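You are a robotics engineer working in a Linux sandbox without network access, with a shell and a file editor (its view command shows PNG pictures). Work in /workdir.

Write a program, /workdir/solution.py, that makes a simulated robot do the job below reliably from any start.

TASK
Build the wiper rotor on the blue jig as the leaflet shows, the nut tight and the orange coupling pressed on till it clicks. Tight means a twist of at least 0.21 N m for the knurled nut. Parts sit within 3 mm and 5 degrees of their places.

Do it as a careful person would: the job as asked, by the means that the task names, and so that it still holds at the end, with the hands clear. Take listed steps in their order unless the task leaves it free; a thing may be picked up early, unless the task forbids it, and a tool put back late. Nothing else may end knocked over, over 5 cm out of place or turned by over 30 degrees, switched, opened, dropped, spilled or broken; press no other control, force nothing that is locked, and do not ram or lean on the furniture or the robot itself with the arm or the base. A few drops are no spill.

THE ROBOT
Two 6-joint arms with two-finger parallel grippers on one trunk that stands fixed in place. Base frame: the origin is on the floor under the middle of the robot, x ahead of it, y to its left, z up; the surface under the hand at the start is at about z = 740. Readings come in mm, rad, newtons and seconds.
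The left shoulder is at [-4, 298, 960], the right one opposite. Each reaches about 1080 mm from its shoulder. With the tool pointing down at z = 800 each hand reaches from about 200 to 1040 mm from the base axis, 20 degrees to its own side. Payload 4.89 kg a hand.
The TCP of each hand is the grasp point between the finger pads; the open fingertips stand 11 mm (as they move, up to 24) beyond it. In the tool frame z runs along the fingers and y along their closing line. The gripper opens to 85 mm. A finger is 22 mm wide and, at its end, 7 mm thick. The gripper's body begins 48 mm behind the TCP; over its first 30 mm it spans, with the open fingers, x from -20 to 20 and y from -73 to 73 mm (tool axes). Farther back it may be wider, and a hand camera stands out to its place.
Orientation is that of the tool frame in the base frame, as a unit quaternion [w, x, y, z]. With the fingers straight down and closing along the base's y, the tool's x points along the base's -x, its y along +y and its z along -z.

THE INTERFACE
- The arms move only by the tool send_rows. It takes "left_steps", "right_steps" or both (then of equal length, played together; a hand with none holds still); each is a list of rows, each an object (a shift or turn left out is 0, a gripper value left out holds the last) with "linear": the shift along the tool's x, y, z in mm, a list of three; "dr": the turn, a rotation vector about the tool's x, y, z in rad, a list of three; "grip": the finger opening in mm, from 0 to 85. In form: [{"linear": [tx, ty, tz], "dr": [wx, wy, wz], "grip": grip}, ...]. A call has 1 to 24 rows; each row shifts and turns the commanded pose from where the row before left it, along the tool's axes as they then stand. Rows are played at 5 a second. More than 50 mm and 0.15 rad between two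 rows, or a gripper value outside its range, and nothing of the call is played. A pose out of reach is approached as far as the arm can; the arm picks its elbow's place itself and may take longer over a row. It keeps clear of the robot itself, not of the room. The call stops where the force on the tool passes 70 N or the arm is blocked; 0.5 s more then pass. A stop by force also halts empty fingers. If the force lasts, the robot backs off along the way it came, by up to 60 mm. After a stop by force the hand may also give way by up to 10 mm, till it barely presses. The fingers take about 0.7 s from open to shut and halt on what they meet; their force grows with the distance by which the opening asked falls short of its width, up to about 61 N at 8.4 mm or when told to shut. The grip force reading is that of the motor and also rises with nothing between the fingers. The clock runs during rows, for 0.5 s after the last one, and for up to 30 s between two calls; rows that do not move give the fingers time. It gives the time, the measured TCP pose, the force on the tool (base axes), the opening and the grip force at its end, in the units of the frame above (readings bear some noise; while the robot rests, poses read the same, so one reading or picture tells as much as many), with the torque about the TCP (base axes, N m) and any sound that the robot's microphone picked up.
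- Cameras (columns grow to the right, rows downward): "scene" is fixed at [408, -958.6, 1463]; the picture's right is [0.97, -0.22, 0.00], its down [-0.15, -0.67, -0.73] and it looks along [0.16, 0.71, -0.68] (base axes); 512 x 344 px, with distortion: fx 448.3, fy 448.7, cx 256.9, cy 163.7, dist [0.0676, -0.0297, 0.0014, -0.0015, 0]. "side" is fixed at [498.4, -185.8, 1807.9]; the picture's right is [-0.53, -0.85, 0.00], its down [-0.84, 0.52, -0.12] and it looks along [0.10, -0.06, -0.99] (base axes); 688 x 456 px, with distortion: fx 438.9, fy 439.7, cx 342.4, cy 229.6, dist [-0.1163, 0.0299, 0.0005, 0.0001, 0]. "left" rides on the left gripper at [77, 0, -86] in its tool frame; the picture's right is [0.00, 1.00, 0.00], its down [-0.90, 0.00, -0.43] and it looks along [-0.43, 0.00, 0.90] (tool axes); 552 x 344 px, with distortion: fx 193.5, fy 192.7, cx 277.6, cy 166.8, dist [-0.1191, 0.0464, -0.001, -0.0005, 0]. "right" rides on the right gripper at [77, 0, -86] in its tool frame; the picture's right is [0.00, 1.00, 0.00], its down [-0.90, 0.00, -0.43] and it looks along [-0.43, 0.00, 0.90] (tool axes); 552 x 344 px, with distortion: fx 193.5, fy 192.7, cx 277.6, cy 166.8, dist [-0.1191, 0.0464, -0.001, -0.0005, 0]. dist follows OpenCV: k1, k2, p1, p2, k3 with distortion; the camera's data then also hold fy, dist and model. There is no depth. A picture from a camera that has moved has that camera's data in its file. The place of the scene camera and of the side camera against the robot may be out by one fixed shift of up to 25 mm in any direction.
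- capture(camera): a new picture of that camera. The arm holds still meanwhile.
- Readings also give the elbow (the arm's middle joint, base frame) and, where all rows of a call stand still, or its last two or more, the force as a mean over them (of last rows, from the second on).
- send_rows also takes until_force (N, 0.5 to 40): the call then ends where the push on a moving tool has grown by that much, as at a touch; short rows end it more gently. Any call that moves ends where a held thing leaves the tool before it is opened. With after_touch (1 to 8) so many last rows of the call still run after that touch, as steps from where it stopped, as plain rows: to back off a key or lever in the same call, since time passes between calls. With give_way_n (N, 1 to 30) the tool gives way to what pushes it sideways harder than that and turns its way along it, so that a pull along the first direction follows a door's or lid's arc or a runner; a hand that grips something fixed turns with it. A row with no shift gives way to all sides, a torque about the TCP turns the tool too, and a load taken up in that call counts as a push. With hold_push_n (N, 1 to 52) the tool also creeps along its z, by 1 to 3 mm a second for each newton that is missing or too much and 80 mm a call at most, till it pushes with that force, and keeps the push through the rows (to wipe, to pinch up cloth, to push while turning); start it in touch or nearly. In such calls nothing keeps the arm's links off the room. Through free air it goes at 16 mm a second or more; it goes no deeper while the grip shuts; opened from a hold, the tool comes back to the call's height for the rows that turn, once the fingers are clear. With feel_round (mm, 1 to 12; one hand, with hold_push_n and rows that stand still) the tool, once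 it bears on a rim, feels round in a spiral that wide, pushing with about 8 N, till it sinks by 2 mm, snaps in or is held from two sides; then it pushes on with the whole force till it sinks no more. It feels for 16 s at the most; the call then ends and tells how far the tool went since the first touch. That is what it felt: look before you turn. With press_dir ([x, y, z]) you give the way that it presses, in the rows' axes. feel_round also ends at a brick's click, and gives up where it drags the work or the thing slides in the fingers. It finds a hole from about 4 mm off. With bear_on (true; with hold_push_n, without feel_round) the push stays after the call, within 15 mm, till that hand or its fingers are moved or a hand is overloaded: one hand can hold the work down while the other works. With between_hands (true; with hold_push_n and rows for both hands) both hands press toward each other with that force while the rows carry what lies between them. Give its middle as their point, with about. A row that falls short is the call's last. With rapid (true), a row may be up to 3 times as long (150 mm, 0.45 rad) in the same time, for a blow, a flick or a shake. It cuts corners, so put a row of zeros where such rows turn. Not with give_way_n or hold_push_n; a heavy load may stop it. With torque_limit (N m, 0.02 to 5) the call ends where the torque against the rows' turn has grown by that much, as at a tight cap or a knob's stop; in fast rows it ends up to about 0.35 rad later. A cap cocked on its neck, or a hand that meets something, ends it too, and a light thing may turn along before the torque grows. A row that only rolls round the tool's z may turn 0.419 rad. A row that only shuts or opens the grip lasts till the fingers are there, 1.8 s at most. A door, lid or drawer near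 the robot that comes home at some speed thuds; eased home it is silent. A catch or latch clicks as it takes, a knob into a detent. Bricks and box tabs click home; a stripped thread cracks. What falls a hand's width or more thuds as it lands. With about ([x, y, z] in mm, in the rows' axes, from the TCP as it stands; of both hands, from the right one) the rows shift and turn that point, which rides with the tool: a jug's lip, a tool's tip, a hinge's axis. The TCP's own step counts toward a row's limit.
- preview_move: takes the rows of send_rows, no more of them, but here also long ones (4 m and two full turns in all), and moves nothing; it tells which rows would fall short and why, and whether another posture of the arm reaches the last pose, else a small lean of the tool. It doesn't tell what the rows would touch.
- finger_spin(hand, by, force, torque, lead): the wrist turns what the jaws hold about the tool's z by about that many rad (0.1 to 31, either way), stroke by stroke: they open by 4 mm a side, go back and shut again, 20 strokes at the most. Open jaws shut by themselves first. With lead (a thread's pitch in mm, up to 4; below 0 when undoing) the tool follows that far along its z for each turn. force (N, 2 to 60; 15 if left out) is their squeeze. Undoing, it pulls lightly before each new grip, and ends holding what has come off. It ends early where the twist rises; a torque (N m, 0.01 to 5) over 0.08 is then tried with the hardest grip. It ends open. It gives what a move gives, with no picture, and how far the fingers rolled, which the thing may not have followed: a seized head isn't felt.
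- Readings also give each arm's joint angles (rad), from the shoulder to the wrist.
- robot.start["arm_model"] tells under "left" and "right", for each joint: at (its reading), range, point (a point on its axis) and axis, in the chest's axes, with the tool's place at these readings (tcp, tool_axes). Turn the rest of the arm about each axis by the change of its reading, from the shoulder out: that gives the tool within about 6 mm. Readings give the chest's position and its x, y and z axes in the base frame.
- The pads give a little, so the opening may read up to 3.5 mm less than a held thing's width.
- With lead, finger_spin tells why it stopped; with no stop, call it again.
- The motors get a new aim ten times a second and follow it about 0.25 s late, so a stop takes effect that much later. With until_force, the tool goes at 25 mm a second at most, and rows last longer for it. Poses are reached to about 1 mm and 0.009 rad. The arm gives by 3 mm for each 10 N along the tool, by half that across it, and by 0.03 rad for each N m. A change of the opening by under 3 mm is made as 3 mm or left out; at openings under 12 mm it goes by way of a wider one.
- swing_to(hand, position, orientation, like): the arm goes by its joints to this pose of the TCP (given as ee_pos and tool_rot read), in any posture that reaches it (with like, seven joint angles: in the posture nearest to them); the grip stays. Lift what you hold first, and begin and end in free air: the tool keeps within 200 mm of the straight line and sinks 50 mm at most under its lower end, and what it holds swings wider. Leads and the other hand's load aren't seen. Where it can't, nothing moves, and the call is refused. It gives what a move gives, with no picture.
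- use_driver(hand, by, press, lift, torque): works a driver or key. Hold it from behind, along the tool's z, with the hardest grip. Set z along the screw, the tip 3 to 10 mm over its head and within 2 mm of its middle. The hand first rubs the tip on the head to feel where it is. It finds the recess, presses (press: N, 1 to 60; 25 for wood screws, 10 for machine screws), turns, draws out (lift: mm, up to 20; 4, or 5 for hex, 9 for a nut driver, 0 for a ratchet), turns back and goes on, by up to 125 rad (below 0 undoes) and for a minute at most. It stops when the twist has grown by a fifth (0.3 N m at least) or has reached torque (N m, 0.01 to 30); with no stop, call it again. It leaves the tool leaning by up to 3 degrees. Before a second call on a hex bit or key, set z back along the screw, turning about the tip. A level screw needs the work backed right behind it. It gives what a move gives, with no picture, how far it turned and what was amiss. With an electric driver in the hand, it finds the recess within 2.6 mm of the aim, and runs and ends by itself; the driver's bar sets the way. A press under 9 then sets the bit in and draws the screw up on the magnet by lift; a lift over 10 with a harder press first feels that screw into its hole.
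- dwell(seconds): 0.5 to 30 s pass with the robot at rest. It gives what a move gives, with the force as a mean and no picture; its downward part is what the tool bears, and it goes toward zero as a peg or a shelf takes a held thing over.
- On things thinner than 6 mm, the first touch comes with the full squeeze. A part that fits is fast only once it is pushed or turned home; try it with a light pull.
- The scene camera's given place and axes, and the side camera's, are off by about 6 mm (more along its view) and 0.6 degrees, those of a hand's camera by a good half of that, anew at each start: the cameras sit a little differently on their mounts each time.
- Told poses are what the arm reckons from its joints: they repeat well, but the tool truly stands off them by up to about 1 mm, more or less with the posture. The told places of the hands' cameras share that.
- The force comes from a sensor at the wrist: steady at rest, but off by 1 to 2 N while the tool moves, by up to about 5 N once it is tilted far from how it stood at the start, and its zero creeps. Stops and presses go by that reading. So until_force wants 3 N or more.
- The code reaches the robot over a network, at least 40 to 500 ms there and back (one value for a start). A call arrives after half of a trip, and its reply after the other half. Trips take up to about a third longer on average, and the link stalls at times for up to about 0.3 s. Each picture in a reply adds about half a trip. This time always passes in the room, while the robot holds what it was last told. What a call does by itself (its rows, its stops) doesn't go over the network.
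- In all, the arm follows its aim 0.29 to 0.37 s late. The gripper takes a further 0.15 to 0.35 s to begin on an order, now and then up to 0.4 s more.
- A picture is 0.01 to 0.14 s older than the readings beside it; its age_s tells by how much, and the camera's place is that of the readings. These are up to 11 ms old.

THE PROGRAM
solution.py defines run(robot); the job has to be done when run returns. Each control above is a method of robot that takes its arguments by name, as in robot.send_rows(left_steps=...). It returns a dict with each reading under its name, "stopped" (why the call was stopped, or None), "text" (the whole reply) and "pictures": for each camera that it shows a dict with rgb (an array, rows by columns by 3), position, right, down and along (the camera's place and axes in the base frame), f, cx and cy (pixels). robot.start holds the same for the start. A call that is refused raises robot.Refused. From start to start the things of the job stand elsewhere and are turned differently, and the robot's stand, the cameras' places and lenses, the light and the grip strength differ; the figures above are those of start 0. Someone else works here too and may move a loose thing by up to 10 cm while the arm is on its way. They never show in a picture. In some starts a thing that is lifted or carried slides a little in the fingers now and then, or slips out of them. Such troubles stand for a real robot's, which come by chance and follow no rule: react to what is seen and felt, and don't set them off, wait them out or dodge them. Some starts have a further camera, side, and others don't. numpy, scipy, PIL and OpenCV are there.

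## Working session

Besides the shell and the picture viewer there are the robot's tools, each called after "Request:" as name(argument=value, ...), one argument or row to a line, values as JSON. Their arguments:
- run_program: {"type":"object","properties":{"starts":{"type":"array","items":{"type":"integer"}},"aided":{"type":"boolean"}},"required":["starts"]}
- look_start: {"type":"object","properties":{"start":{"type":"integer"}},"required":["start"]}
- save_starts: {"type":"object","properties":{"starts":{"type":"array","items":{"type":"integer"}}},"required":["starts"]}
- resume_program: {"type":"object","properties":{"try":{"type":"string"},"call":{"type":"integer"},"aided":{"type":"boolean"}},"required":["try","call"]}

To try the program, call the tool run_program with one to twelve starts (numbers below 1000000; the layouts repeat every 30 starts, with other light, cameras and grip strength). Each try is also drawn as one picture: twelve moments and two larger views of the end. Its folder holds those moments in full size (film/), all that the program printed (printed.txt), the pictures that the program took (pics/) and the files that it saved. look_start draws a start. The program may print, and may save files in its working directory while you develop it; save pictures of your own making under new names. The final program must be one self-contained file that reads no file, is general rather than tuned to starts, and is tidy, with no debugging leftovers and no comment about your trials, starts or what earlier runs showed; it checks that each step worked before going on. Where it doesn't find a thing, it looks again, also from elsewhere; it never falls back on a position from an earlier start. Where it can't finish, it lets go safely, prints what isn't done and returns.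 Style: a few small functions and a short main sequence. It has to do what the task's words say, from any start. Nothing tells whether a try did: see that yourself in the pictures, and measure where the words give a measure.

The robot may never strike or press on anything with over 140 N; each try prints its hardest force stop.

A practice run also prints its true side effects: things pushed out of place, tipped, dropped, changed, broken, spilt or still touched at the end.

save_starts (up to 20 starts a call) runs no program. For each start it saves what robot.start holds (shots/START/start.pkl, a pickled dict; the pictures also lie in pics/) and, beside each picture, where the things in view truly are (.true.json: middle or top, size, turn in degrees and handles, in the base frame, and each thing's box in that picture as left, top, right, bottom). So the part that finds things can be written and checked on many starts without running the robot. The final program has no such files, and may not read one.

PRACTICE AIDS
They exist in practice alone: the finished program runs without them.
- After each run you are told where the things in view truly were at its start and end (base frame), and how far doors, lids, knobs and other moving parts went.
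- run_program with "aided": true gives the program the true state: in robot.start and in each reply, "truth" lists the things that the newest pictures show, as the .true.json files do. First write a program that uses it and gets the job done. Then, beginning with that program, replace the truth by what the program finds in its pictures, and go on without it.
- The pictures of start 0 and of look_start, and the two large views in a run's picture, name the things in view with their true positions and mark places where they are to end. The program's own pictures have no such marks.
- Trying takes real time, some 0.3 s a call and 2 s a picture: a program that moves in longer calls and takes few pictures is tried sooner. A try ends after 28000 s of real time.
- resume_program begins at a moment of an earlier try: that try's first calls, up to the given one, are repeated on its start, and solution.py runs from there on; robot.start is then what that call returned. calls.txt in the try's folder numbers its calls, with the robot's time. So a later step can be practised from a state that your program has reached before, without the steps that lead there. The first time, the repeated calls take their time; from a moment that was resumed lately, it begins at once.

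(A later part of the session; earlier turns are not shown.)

Request:
run_program(
  starts=[225,215,104,210,211,213,222,224,228,229],
  aided=true,
)

```text
start 225: the program ran to its end; ended at 316 s after 214 calls; force stops 0; side effects: none; picture: runs/035_start225/film.png
truly, at the start (base frame, mm): rotor shaft middle [625.0, -58.0, 832.0], turned -56.0 degrees; guide rod middle [815.0, -155.0, 811.0], turned -90.0 degrees; thrust bush middle [606.0, -485.0, 746.0], turned 136.0 degrees; wiper roller middle [678.0, -439.0, 756.0], turned 90.0 degrees; wiper roller middle [449.0, -311.0, 756.0], turned -93.0 degrees; wiper roller middle [724.0, -340.0, 756.0], turned 87.0 degrees; guide rod middle [815.0, -200.0, 811.0], turned -90.0 degrees; thrust bush middle [695.0, -399.0, 746.0], turned 53.0 degrees; wiper roller middle [691.0, -520.0, 756.0], turned 138.0 degrees; wiper roller middle [679.0, -308.0, 756.0], turned 129.0 degrees; wiper roller middle [600.0, -387.0, 756.0], turned -172.0 degrees; guide rod middle [815.0, -245.0, 811.0], turned -90.0 degrees; thrust bush middle [863.0, -459.0, 746.0], turned -34.0 degrees; wiper roller middle [579.0, -338.0, 756.0], turned 94.0 degrees; wiper roller middle [751.0, -453.0, 756.0], turned -36.0 degrees; wiper roller middle [465.0, -415.0, 756.0], turned 131.0 degrees
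truly, at the end (base frame, mm): rotor shaft middle [687.0, -199.0, 842.0], turned -90.0 degrees; guide rod middle [653.0, -152.0, 821.0], turned -123.0 degrees; thrust bush middle [606.0, -485.0, 746.0], turned 136.0 degrees; wiper roller middle [678.0, -439.0, 756.0], turned 90.0 degrees; wiper roller middle [449.0, -311.0, 756.0], turned -93.0 degrees; wiper roller middle [724.0, -340.0, 756.0], turned 87.0 degrees; guide rod middle [723.0, -194.0, 821.0], turned -126.0 degrees; thrust bush middle [695.0, -399.0, 746.0], turned 53.0 degrees; wiper roller middle [691.0, -520.0, 756.0], turned 138.0 degrees; wiper roller middle [679.0, -308.0, 756.0], turned 129.0 degrees; wiper roller middle [600.0, -387.0, 756.0], turned -172.0 degrees; guide rod middle [646.0, -239.0, 821.0], turned -67.0 degrees; thrust bush middle [863.0, -459.0, 746.0], turned -34.0 degrees; wiper roller middle [579.0, -338.0, 756.0], turned 94.0 degrees; wiper roller middle [751.0, -453.0, 756.0], turned -36.0 degrees; wiper roller middle [465.0, -415.0, 756.0], turned 131.0 degrees
Stopped: practice ends here.  Not done: bush, bush, bush, roller, roller, roller, roller, roller, roller, roller, roller, roller, spider, disc, nut, coupling

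start 215: the program ran to its end; ended at 414 s after 220 calls; force stops 0; side effects: none; picture: runs/035_start215/film.png
truly, at the start (base frame, mm): rotor shaft middle [606.0, -55.0, 832.0], turned 73.0 degrees; guide rod middle [765.0, -155.0, 811.0], turned -90.0 degrees; thrust bush middle [424.0, -189.0, 746.0], turned -50.0 degrees; wiper roller middle [715.0, -86.0, 756.0], turned 159.0 degrees; wiper roller middle [632.0, -387.0, 756.0], turned 96.0 degrees; wiper roller middle [432.0, -387.0, 756.0], turned -95.0 degrees; guide rod middle [765.0, -200.0, 811.0], turned -90.0 degrees; thrust bush middle [680.0, -359.0, 746.0], turned -138.0 degrees; wiper roller middle [539.0, -398.0, 756.0], turned -157.0 degrees; wiper roller middle [713.0, -138.0, 756.0], turned -21.0 degrees; wiper roller middle [655.0, -519.0, 756.0], turned -45.0 degrees; guide rod middle [765.0, -245.0, 811.0], turned -90.0 degrees; thrust bush middle [417.0, -443.0, 746.0], turned -105.0 degrees; wiper roller middle [563.0, -603.0, 756.0], turned -5.0 degrees; wiper roller middle [500.0, -323.0, 756.0], turned 67.0 degrees; wiper roller middle [635.0, -469.0, 756.0], turned -109.0 degrees
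truly, at the end (base frame, mm): rotor shaft middle [619.0, -189.0, 842.0], turned 29.0 degrees; guide rod middle [600.0, -163.0, 821.0], turned -123.0 degrees; thrust bush middle [424.0, -189.0, 746.0], turned -50.0 degrees; wiper roller middle [715.0, -86.0, 756.0], turned 159.0 degrees; wiper roller middle [632.0, -387.0, 756.0], turned 96.0 degrees; wiper roller middle [432.0, -387.0, 756.0], turned -95.0 degrees; guide rod middle [670.0, -204.0, 821.0], turned -131.0 degrees; thrust bush middle [680.0, -359.0, 746.0], turned -138.0 degrees; wiper roller middle [539.0, -398.0, 756.0], turned -157.0 degrees; wiper roller middle [713.0, -138.0, 756.0], turned -21.0 degrees; wiper roller middle [655.0, -519.0, 756.0], turned -45.0 degrees; guide rod middle [600.0, -241.0, 821.0], turned -68.0 degrees; thrust bush middle [417.0, -443.0, 746.0], turned -105.0 degrees; wiper roller middle [563.0, -603.0, 756.0], turned -5.0 degrees; wiper roller middle [500.0, -323.0, 756.0], turned 67.0 degrees; wiper roller middle [635.0, -469.0, 756.0], turned -109.0 degrees
Stopped: practice ends here.  Not done: bush, bush, bush, roller, roller, roller, roller, roller, roller, roller, roller, roller, spider, disc, nut, coupling

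start 104: the program ran to its end; ended at 379 s after 267 calls; force stops 0; side effects: none; picture: runs/035_start104/film.png
truly, at the start (base frame, mm): rotor shaft middle [360.0, -231.0, 832.0], turned 24.0 degrees; guide rod middle [715.0, -205.0, 811.0], turned -90.0 degrees; thrust bush middle [437.0, -355.0, 746.0], turned 115.0 degrees; wiper roller middle [519.0, -497.0, 756.0], turned -68.0 degrees; wiper roller middle [563.0, -358.0, 756.0], turned -48.0 degrees; wiper roller middle [616.0, -526.0, 756.0], turned 66.0 degrees; guide rod middle [715.0, -250.0, 811.0], turned -90.0 degrees; thrust bush middle [610.0, -434.0, 746.0], turned 133.0 degrees; wiper roller middle [489.0, -355.0, 756.0], turned -157.0 degrees; wiper roller middle [383.0, -443.0, 756.0], turned -15.0 degrees; wiper roller middle [461.0, -218.0, 756.0], turned 84.0 degrees; guide rod middle [715.0, -295.0, 811.0], turned -90.0 degrees; thrust bush middle [480.0, -301.0, 746.0], turned 85.0 degrees; wiper roller middle [650.0, -336.0, 756.0], turned 15.0 degrees; wiper roller middle [468.0, -587.0, 756.0], turned 84.0 degrees; wiper roller middle [667.0, -507.0, 756.0], turned 56.0 degrees
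truly, at the end (base frame, mm): rotor shaft middle [569.0, -240.0, 842.0], turned 31.0 degrees; guide rod middle [545.0, -209.0, 821.0], turned -118.0 degrees; thrust bush middle [437.0, -355.0, 746.0], turned 115.0 degrees; wiper roller middle [519.0, -497.0, 756.0], turned -68.0 degrees; wiper roller middle [563.0, -358.0, 756.0], turned -48.0 degrees; wiper roller middle [616.0, -526.0, 756.0], turned 66.0 degrees; guide rod middle [629.0, -251.0, 821.0], turned -135.0 degrees; thrust bush middle [610.0, -434.0, 746.0], turned 133.0 degrees; wiper roller middle [489.0, -355.0, 756.0], turned -157.0 degrees; wiper roller middle [383.0, -443.0, 756.0], turned -15.0 degrees; wiper roller middle [461.0, -218.0, 756.0], turned 84.0 degrees; guide rod middle [547.0, -296.0, 821.0], turned -69.0 degrees; thrust bush middle [480.0, -301.0, 746.0], turned 85.0 degrees; wiper roller middle [650.0, -336.0, 756.0], turned 15.0 degrees; wiper roller middle [468.0, -587.0, 756.0], turned 84.0 degrees; wiper roller middle [667.0, -507.0, 756.0], turned 56.0 degrees
It seems that the fingers did not close on the shaft; looking again.
Stopped: practice ends here.  Not done: bush, bush, bush, roller, roller, roller, roller, roller, roller, roller, roller, roller, spider, disc, nut, coupling

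start 210: the program ran to its end; ended at 335 s after 220 calls; force stops 0; side effects: none; picture: runs/035_start210/film.png
truly, at the start (base frame, mm): rotor shaft middle [556.0, -111.0, 832.0], turned 154.0 degrees; guide rod middle [865.0, -205.0, 811.0], turned -90.0 degrees; thrust bush middle [862.0, -370.0, 746.0], turned -103.0 degrees; wiper roller middle [657.0, -133.0, 756.0], turned -4.0 degrees; wiper roller middle [564.0, -588.0, 756.0], turned -176.0 degrees; wiper roller middle [541.0, -500.0, 756.0], turned -165.0 degrees; guide rod middle [865.0, -250.0, 811.0], turned -90.0 degrees; thrust bush middle [516.0, -373.0, 746.0], turned -72.0 degrees; wiper roller middle [472.0, -321.0, 756.0], turned 108.0 degrees; wiper roller middle [871.0, -461.0, 756.0], turned 50.0 degrees; wiper roller middle [722.0, -484.0, 756.0], turned -118.0 degrees; guide rod middle [865.0, -295.0, 811.0], turned -90.0 degrees; thrust bush middle [798.0, -336.0, 746.0], turned 141.0 degrees; wiper roller middle [805.0, -415.0, 756.0], turned -14.0 degrees; wiper roller middle [618.0, -354.0, 756.0], turned -91.0 degrees; wiper roller middle [543.0, -308.0, 756.0], turned 1.0 degrees
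truly, at the end (base frame, mm): rotor shaft middle [719.0, -260.0, 842.0], turned 151.0 degrees; guide rod middle [700.0, -209.0, 821.0], turned -120.0 degrees; thrust bush middle [862.0, -370.0, 746.0], turned -103.0 degrees; wiper roller middle [657.0, -133.0, 756.0], turned -4.0 degrees; wiper roller middle [564.0, -588.0, 756.0], turned -176.0 degrees; wiper roller middle [541.0, -500.0, 756.0], turned -165.0 degrees; guide rod middle [776.0, -244.0, 821.0], turned -132.0 degrees; thrust bush middle [516.0, -373.0, 746.0], turned -72.0 degrees; wiper roller middle [472.0, -321.0, 756.0], turned 108.0 degrees; wiper roller middle [871.0, -461.0, 756.0], turned 50.0 degrees; wiper roller middle [722.0, -484.0, 756.0], turned -118.0 degrees; guide rod middle [707.0, -295.0, 821.0], turned -66.0 degrees; thrust bush middle [798.0, -336.0, 746.0], turned 141.0 degrees; wiper roller middle [805.0, -415.0, 756.0], turned -14.0 degrees; wiper roller middle [618.0, -354.0, 756.0], turned -91.0 degrees; wiper roller middle [543.0, -308.0, 756.0], turned 1.0 degrees
Stopped: practice ends here.  Not done: bush, bush, bush, roller, roller, roller, roller, roller, roller, roller, roller, roller, spider, disc, nut, coupling

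start 211: the program ran to its end; ended at 306 s after 220 calls; force stops 0; side effects: none; picture: runs/035_start211/film.png
truly, at the start (base frame, mm): rotor shaft middle [545.0, 0.0, 832.0], turned -20.0 degrees; guide rod middle [765.0, -155.0, 811.0], turned -90.0 degrees; thrust bush middle [539.0, -239.0, 746.0], turned 179.0 degrees; wiper roller middle [535.0, -302.0, 756.0], turned -115.0 degrees; wiper roller middle [589.0, -526.0, 756.0], turned -166.0 degrees; wiper roller middle [580.0, -350.0, 756.0], turned 150.0 degrees; guide rod middle [765.0, -200.0, 811.0], turned -90.0 degrees; thrust bush middle [678.0, -358.0, 746.0], turned -62.0 degrees; wiper roller middle [714.0, -236.0, 756.0], turned -59.0 degrees; wiper roller middle [619.0, -411.0, 756.0], turned 83.0 degrees; wiper roller middle [453.0, -213.0, 756.0], turned -165.0 degrees; guide rod middle [765.0, -245.0, 811.0], turned -90.0 degrees; thrust bush middle [496.0, -418.0, 746.0], turned -158.0 degrees; wiper roller middle [493.0, -504.0, 756.0], turned 7.0 degrees; wiper roller middle [368.0, -422.0, 756.0], turned -169.0 degrees; wiper roller middle [617.0, -294.0, 756.0], turned 163.0 degrees
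truly, at the end (base frame, mm): rotor shaft middle [637.0, -200.0, 842.0], turned -91.0 degrees; guide rod middle [596.0, -159.0, 821.0], turned -124.0 degrees; thrust bush middle [539.0, -239.0, 746.0], turned 179.0 degrees; wiper roller middle [535.0, -302.0, 756.0], turned -115.0 degrees; wiper roller middle [589.0, -526.0, 756.0], turned -166.0 degrees; wiper roller middle [580.0, -350.0, 756.0], turned 150.0 degrees; guide rod middle [669.0, -196.0, 821.0], turned -125.0 degrees; thrust bush middle [678.0, -358.0, 746.0], turned -62.0 degrees; wiper roller middle [714.0, -236.0, 756.0], turned -59.0 degrees; wiper roller middle [619.0, -411.0, 756.0], turned 83.0 degrees; wiper roller middle [453.0, -213.0, 756.0], turned -165.0 degrees; guide rod middle [600.0, -241.0, 821.0], turned -67.0 degrees; thrust bush middle [496.0, -418.0, 746.0], turned -158.0 degrees; wiper roller middle [493.0, -504.0, 756.0], turned 7.0 degrees; wiper roller middle [368.0, -422.0, 756.0], turned -169.0 degrees; wiper roller middle [617.0, -294.0, 756.0], turned 163.0 degrees
Stopped: practice ends here.  Not done: bush, bush, bush, roller, roller, roller, roller, roller, roller, roller, roller, roller, spider, disc, nut, coupling

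start 213: the program ran to its end; ended at 319 s after 221 calls; force stops 0; side effects: none; picture: runs/035_start213/film.png
truly, at the start (base frame, mm): rotor shaft middle [384.0, -195.0, 832.0], turned 95.0 degrees; guide rod middle [765.0, -255.0, 811.0], turned -90.0 degrees; thrust bush middle [428.0, -702.0, 746.0], turned -107.0 degrees; wiper roller middle [540.0, -176.0, 756.0], turned 149.0 degrees; wiper roller middle [510.0, -578.0, 756.0], turned -46.0 degrees; wiper roller middle [563.0, -538.0, 756.0], turned -67.0 degrees; guide rod middle [765.0, -300.0, 811.0], turned -90.0 degrees; thrust bush middle [554.0, -455.0, 746.0], turned -16.0 degrees; wiper roller middle [673.0, -426.0, 756.0], turned 121.0 degrees; wiper roller middle [613.0, -395.0, 756.0], turned 117.0 degrees; wiper roller middle [719.0, -479.0, 756.0], turned -164.0 degrees; guide rod middle [765.0, -345.0, 811.0], turned -90.0 degrees; thrust bush middle [588.0, -122.0, 746.0], turned 151.0 degrees; wiper roller middle [652.0, -534.0, 756.0], turned 96.0 degrees; wiper roller middle [660.0, -626.0, 756.0], turned -85.0 degrees; wiper roller middle [487.0, -512.0, 756.0], turned 116.0 degrees
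truly, at the end (base frame, mm): rotor shaft middle [619.0, -290.0, 842.0], turned 30.0 degrees; guide rod middle [596.0, -259.0, 821.0], turned -113.0 degrees; thrust bush middle [428.0, -702.0, 746.0], turned -107.0 degrees; wiper roller middle [540.0, -176.0, 756.0], turned 149.0 degrees; wiper roller middle [510.0, -578.0, 756.0], turned -46.0 degrees; wiper roller middle [563.0, -538.0, 756.0], turned -67.0 degrees; guide rod middle [668.0, -303.0, 821.0], turned -46.0 degrees; thrust bush middle [554.0, -455.0, 746.0], turned -16.0 degrees; wiper roller middle [673.0, -426.0, 756.0], turned 121.0 degrees; wiper roller middle [613.0, -395.0, 756.0], turned 117.0 degrees; wiper roller middle [719.0, -479.0, 756.0], turned -164.0 degrees; guide rod middle [606.0, -342.0, 821.0], turned -58.0 degrees; thrust bush middle [588.0, -122.0, 746.0], turned 151.0 degrees; wiper roller middle [652.0, -534.0, 756.0], turned 96.0 degrees; wiper roller middle [660.0, -626.0, 756.0], turned -85.0 degrees; wiper roller middle [487.0, -512.0, 756.0], turned 116.0 degrees
Stopped: practice ends here.  Not done: bush, bush, bush, roller, roller, roller, roller, roller, roller, roller, roller, roller, spider, disc, nut, coupling

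start 222: the program ran to its end; ended at 350 s after 238 calls; force stops 0; side effects: none; picture: runs/035_start222/film.png
truly, at the start (base frame, mm): rotor shaft middle [566.0, -28.0, 832.0], turned 178.0 degrees; guide rod middle [765.0, -155.0, 811.0], turned -90.0 degrees; thrust bush middle [667.0, -315.0, 746.0], turned -81.0 degrees; wiper roller middle [450.0, -140.0, 756.0], turned 129.0 degrees; wiper roller middle [604.0, -450.0, 756.0], turned -139.0 degrees; wiper roller middle [532.0, -507.0, 756.0], turned -169.0 degrees; guide rod middle [765.0, -200.0, 811.0], turned -90.0 degrees; thrust bush middle [705.0, -81.0, 746.0], turned -178.0 degrees; wiper roller middle [522.0, -210.0, 756.0], turned 23.0 degrees; wiper roller middle [534.0, -258.0, 756.0], turned -4.0 degrees; wiper roller middle [712.0, -604.0, 756.0], turned -128.0 degrees; guide rod middle [765.0, -245.0, 811.0], turned -90.0 degrees; thrust bush middle [708.0, -301.0, 746.0], turned 179.0 degrees; wiper roller middle [541.0, -108.0, 756.0], turned -98.0 degrees; wiper roller middle [543.0, -436.0, 756.0], turned 2.0 degrees; wiper roller middle [583.0, -311.0, 756.0], turned 98.0 degrees
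truly, at the end (base frame, mm): rotor shaft middle [619.0, -209.0, 842.0], turned 150.0 degrees; guide rod middle [597.0, -155.0, 821.0], turned -123.0 degrees; thrust bush middle [667.0, -315.0, 746.0], turned -81.0 degrees; wiper roller middle [450.0, -140.0, 756.0], turned 129.0 degrees; wiper roller middle [604.0, -450.0, 756.0], turned -139.0 degrees; wiper roller middle [532.0, -507.0, 756.0], turned -169.0 degrees; guide rod middle [668.0, -199.0, 821.0], turned -129.0 degrees; thrust bush middle [705.0, -81.0, 746.0], turned -178.0 degrees; wiper roller middle [522.0, -210.0, 756.0], turned 23.0 degrees; wiper roller middle [534.0, -258.0, 756.0], turned -4.0 degrees; wiper roller middle [712.0, -604.0, 756.0], turned -128.0 degrees; guide rod middle [601.0, -240.0, 821.0], turned -67.0 degrees; thrust bush middle [708.0, -301.0, 746.0], turned 179.0 degrees; wiper roller middle [541.0, -108.0, 756.0], turned -98.0 degrees; wiper roller middle [543.0, -436.0, 756.0], turned 2.0 degrees; wiper roller middle [583.0, -311.0, 756.0], turned 98.0 degrees
Stopped: practice ends here.  Not done: bush, bush, bush, roller, roller, roller, roller, roller, roller, roller, roller, roller, spider, disc, nut, coupling

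start 224: the program ran to its end; ended at 311 s after 220 calls; force stops 0; side effects: none; picture: runs/035_start224/film.png
truly, at the start (base frame, mm): rotor shaft middle [360.0, -231.0, 832.0], turned 24.0 degrees; guide rod middle [715.0, -205.0, 811.0], turned -90.0 degrees; thrust bush middle [437.0, -354.0, 746.0], turned 115.0 degrees; wiper roller middle [519.0, -496.0, 756.0], turned -68.0 degrees; wiper roller middle [563.0, -357.0, 756.0], turned -48.0 degrees; wiper roller middle [617.0, -526.0, 756.0], turned 66.0 degrees; guide rod middle [715.0, -250.0, 811.0], turned -90.0 degrees; thrust bush middle [610.0, -434.0, 746.0], turned 133.0 degrees; wiper roller middle [489.0, -354.0, 756.0], turned -157.0 degrees; wiper roller middle [383.0, -443.0, 756.0], turned -15.0 degrees; wiper roller middle [461.0, -218.0, 756.0], turned 84.0 degrees; guide rod middle [715.0, -295.0, 811.0], turned -90.0 degrees; thrust bush middle [480.0, -301.0, 746.0], turned 85.0 degrees; wiper roller middle [651.0, -336.0, 756.0], turned 15.0 degrees; wiper roller middle [469.0, -586.0, 756.0], turned 84.0 degrees; wiper roller middle [667.0, -507.0, 756.0], turned 56.0 degrees
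truly, at the end (base frame, mm): rotor shaft middle [569.0, -239.0, 842.0], turned 30.0 degrees; guide rod middle [547.0, -210.0, 821.0], turned -121.0 degrees; thrust bush middle [437.0, -354.0, 746.0], turned 115.0 degrees; wiper roller middle [519.0, -496.0, 756.0], turned -68.0 degrees; wiper roller middle [563.0, -357.0, 756.0], turned -48.0 degrees; wiper roller middle [617.0, -526.0, 756.0], turned 66.0 degrees; guide rod middle [625.0, -244.0, 821.0], turned -138.0 degrees; thrust bush middle [610.0, -434.0, 746.0], turned 133.0 degrees; wiper roller middle [489.0, -354.0, 756.0], turned -157.0 degrees; wiper roller middle [383.0, -443.0, 756.0], turned -15.0 degrees; wiper roller middle [461.0, -218.0, 756.0], turned 84.0 degrees; guide rod middle [555.0, -296.0, 821.0], turned -69.0 degrees; thrust bush middle [480.0, -301.0, 746.0], turned 85.0 degrees; wiper roller middle [651.0, -336.0, 756.0], turned 15.0 degrees; wiper roller middle [469.0, -586.0, 756.0], turned 84.0 degrees; wiper roller middle [667.0, -507.0, 756.0], turned 56.0 degrees
Stopped: practice ends here.  Not done: bush, bush, bush, roller, roller, roller, roller, roller, roller, roller, roller, roller, spider, disc, nut, coupling

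start 228: the program ran to its end; ended at 303 s after 220 calls; force stops 0; side effects: none; picture: runs/035_start228/film.png
truly, at the start (base frame, mm): rotor shaft middle [645.0, 47.0, 832.0], turned -115.0 degrees; guide rod middle [865.0, -155.0, 811.0], turned -90.0 degrees; thrust bush middle [682.0, -351.0, 746.0], turned 115.0 degrees; wiper roller middle [693.0, -397.0, 756.0], turned -14.0 degrees; wiper roller middle [805.0, -273.0, 756.0], turned -21.0 degrees; wiper roller middle [605.0, -267.0, 756.0], turned -100.0 degrees; guide rod middle [865.0, -200.0, 811.0], turned -90.0 degrees; thrust bush middle [607.0, -166.0, 746.0], turned -62.0 degrees; wiper roller middle [461.0, -449.0, 756.0], turned -50.0 degrees; wiper roller middle [535.0, -345.0, 756.0], turned 163.0 degrees; wiper roller middle [804.0, -329.0, 756.0], turned -117.0 degrees; guide rod middle [865.0, -245.0, 811.0], turned -90.0 degrees; thrust bush middle [664.0, -51.0, 746.0], turned -45.0 degrees; wiper roller middle [721.0, -88.0, 756.0], turned 8.0 degrees; wiper roller middle [567.0, -501.0, 756.0], turned -55.0 degrees; wiper roller middle [866.0, -343.0, 756.0], turned -88.0 degrees
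truly, at the end (base frame, mm): rotor shaft middle [737.0, -200.0, 842.0], turned -89.0 degrees; guide rod middle [695.0, -161.0, 821.0], turned -123.0 degrees; thrust bush middle [682.0, -351.0, 746.0], turned 115.0 degrees; wiper roller middle [693.0, -397.0, 756.0], turned -14.0 degrees; wiper roller middle [805.0, -273.0, 756.0], turned -21.0 degrees; wiper roller middle [605.0, -267.0, 756.0], turned -100.0 degrees; guide rod middle [778.0, -196.0, 821.0], turned -123.0 degrees; thrust bush middle [607.0, -166.0, 746.0], turned -62.0 degrees; wiper roller middle [461.0, -449.0, 756.0], turned -50.0 degrees; wiper roller middle [535.0, -345.0, 756.0], turned 163.0 degrees; wiper roller middle [804.0, -329.0, 756.0], turned -117.0 degrees; guide rod middle [701.0, -247.0, 821.0], turned -67.0 degrees; thrust bush middle [664.0, -51.0, 746.0], turned -45.0 degrees; wiper roller middle [721.0, -88.0, 756.0], turned 8.0 degrees; wiper roller middle [567.0, -501.0, 756.0], turned -55.0 degrees; wiper roller middle [866.0, -343.0, 756.0], turned -88.0 degrees
Stopped: practice ends here.  Not done: bush, bush, bush, roller, roller, roller, roller, roller, roller, roller, roller, roller, spider, disc, nut, coupling

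start 229: the program ran to its end; ended at 366 s after 214 calls; force stops 0; side effects: none; picture: runs/035_start229/film.png
truly, at the start (base frame, mm): rotor shaft middle [714.0, -126.0, 832.0], turned 4.0 degrees; guide rod middle [865.0, -255.0, 811.0], turned -90.0 degrees; thrust bush middle [556.0, -275.0, 746.0], turned 0.0 degrees; wiper roller middle [531.0, -231.0, 756.0], turned 53.0 degrees; wiper roller middle [622.0, -344.0, 756.0], turned -90.0 degrees; wiper roller middle [707.0, -409.0, 756.0], turned 27.0 degrees; guide rod middle [865.0, -300.0, 811.0], turned -90.0 degrees; thrust bush middle [489.0, -426.0, 746.0], turned 167.0 degrees; wiper roller middle [600.0, -203.0, 756.0], turned 115.0 degrees; wiper roller middle [708.0, -507.0, 756.0], turned 25.0 degrees; wiper roller middle [710.0, -688.0, 756.0], turned 178.0 degrees; guide rod middle [865.0, -345.0, 811.0], turned -90.0 degrees; thrust bush middle [751.0, -414.0, 746.0], turned -176.0 degrees; wiper roller middle [817.0, -492.0, 756.0], turned 164.0 degrees; wiper roller middle [741.0, -558.0, 756.0], turned -176.0 degrees; wiper roller middle [655.0, -498.0, 756.0], turned 105.0 degrees
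truly, at the end (base frame, mm): rotor shaft middle [719.0, -289.0, 842.0], turned 31.0 degrees; guide rod middle [704.0, -264.0, 821.0], turned -114.0 degrees; thrust bush middle [556.0, -275.0, 746.0], turned 0.0 degrees; wiper roller middle [531.0, -231.0, 756.0], turned 53.0 degrees; wiper roller middle [622.0, -344.0, 756.0], turned -90.0 degrees; wiper roller middle [707.0, -409.0, 756.0], turned 27.0 degrees; guide rod middle [768.0, -301.0, 821.0], turned -46.0 degrees; thrust bush middle [489.0, -426.0, 746.0], turned 167.0 degrees; wiper roller middle [600.0, -203.0, 756.0], turned 115.0 degrees; wiper roller middle [708.0, -507.0, 756.0], turned 25.0 degrees; wiper roller middle [710.0, -688.0, 756.0], turned 178.0 degrees; guide rod middle [707.0, -340.0, 821.0], turned -57.0 degrees; thrust bush middle [751.0, -414.0, 746.0], turned -176.0 degrees; wiper roller middle [817.0, -492.0, 756.0], turned 164.0 degrees; wiper roller middle [741.0, -558.0, 756.0], turned -176.0 degrees; wiper roller middle [655.0, -498.0, 756.0], turned 105.0 degrees
Stopped: practice ends here.  Not done: bush, bush, bush, roller, roller, roller, roller, roller, roller, roller, roller, roller, spider, disc, nut, coupling
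```

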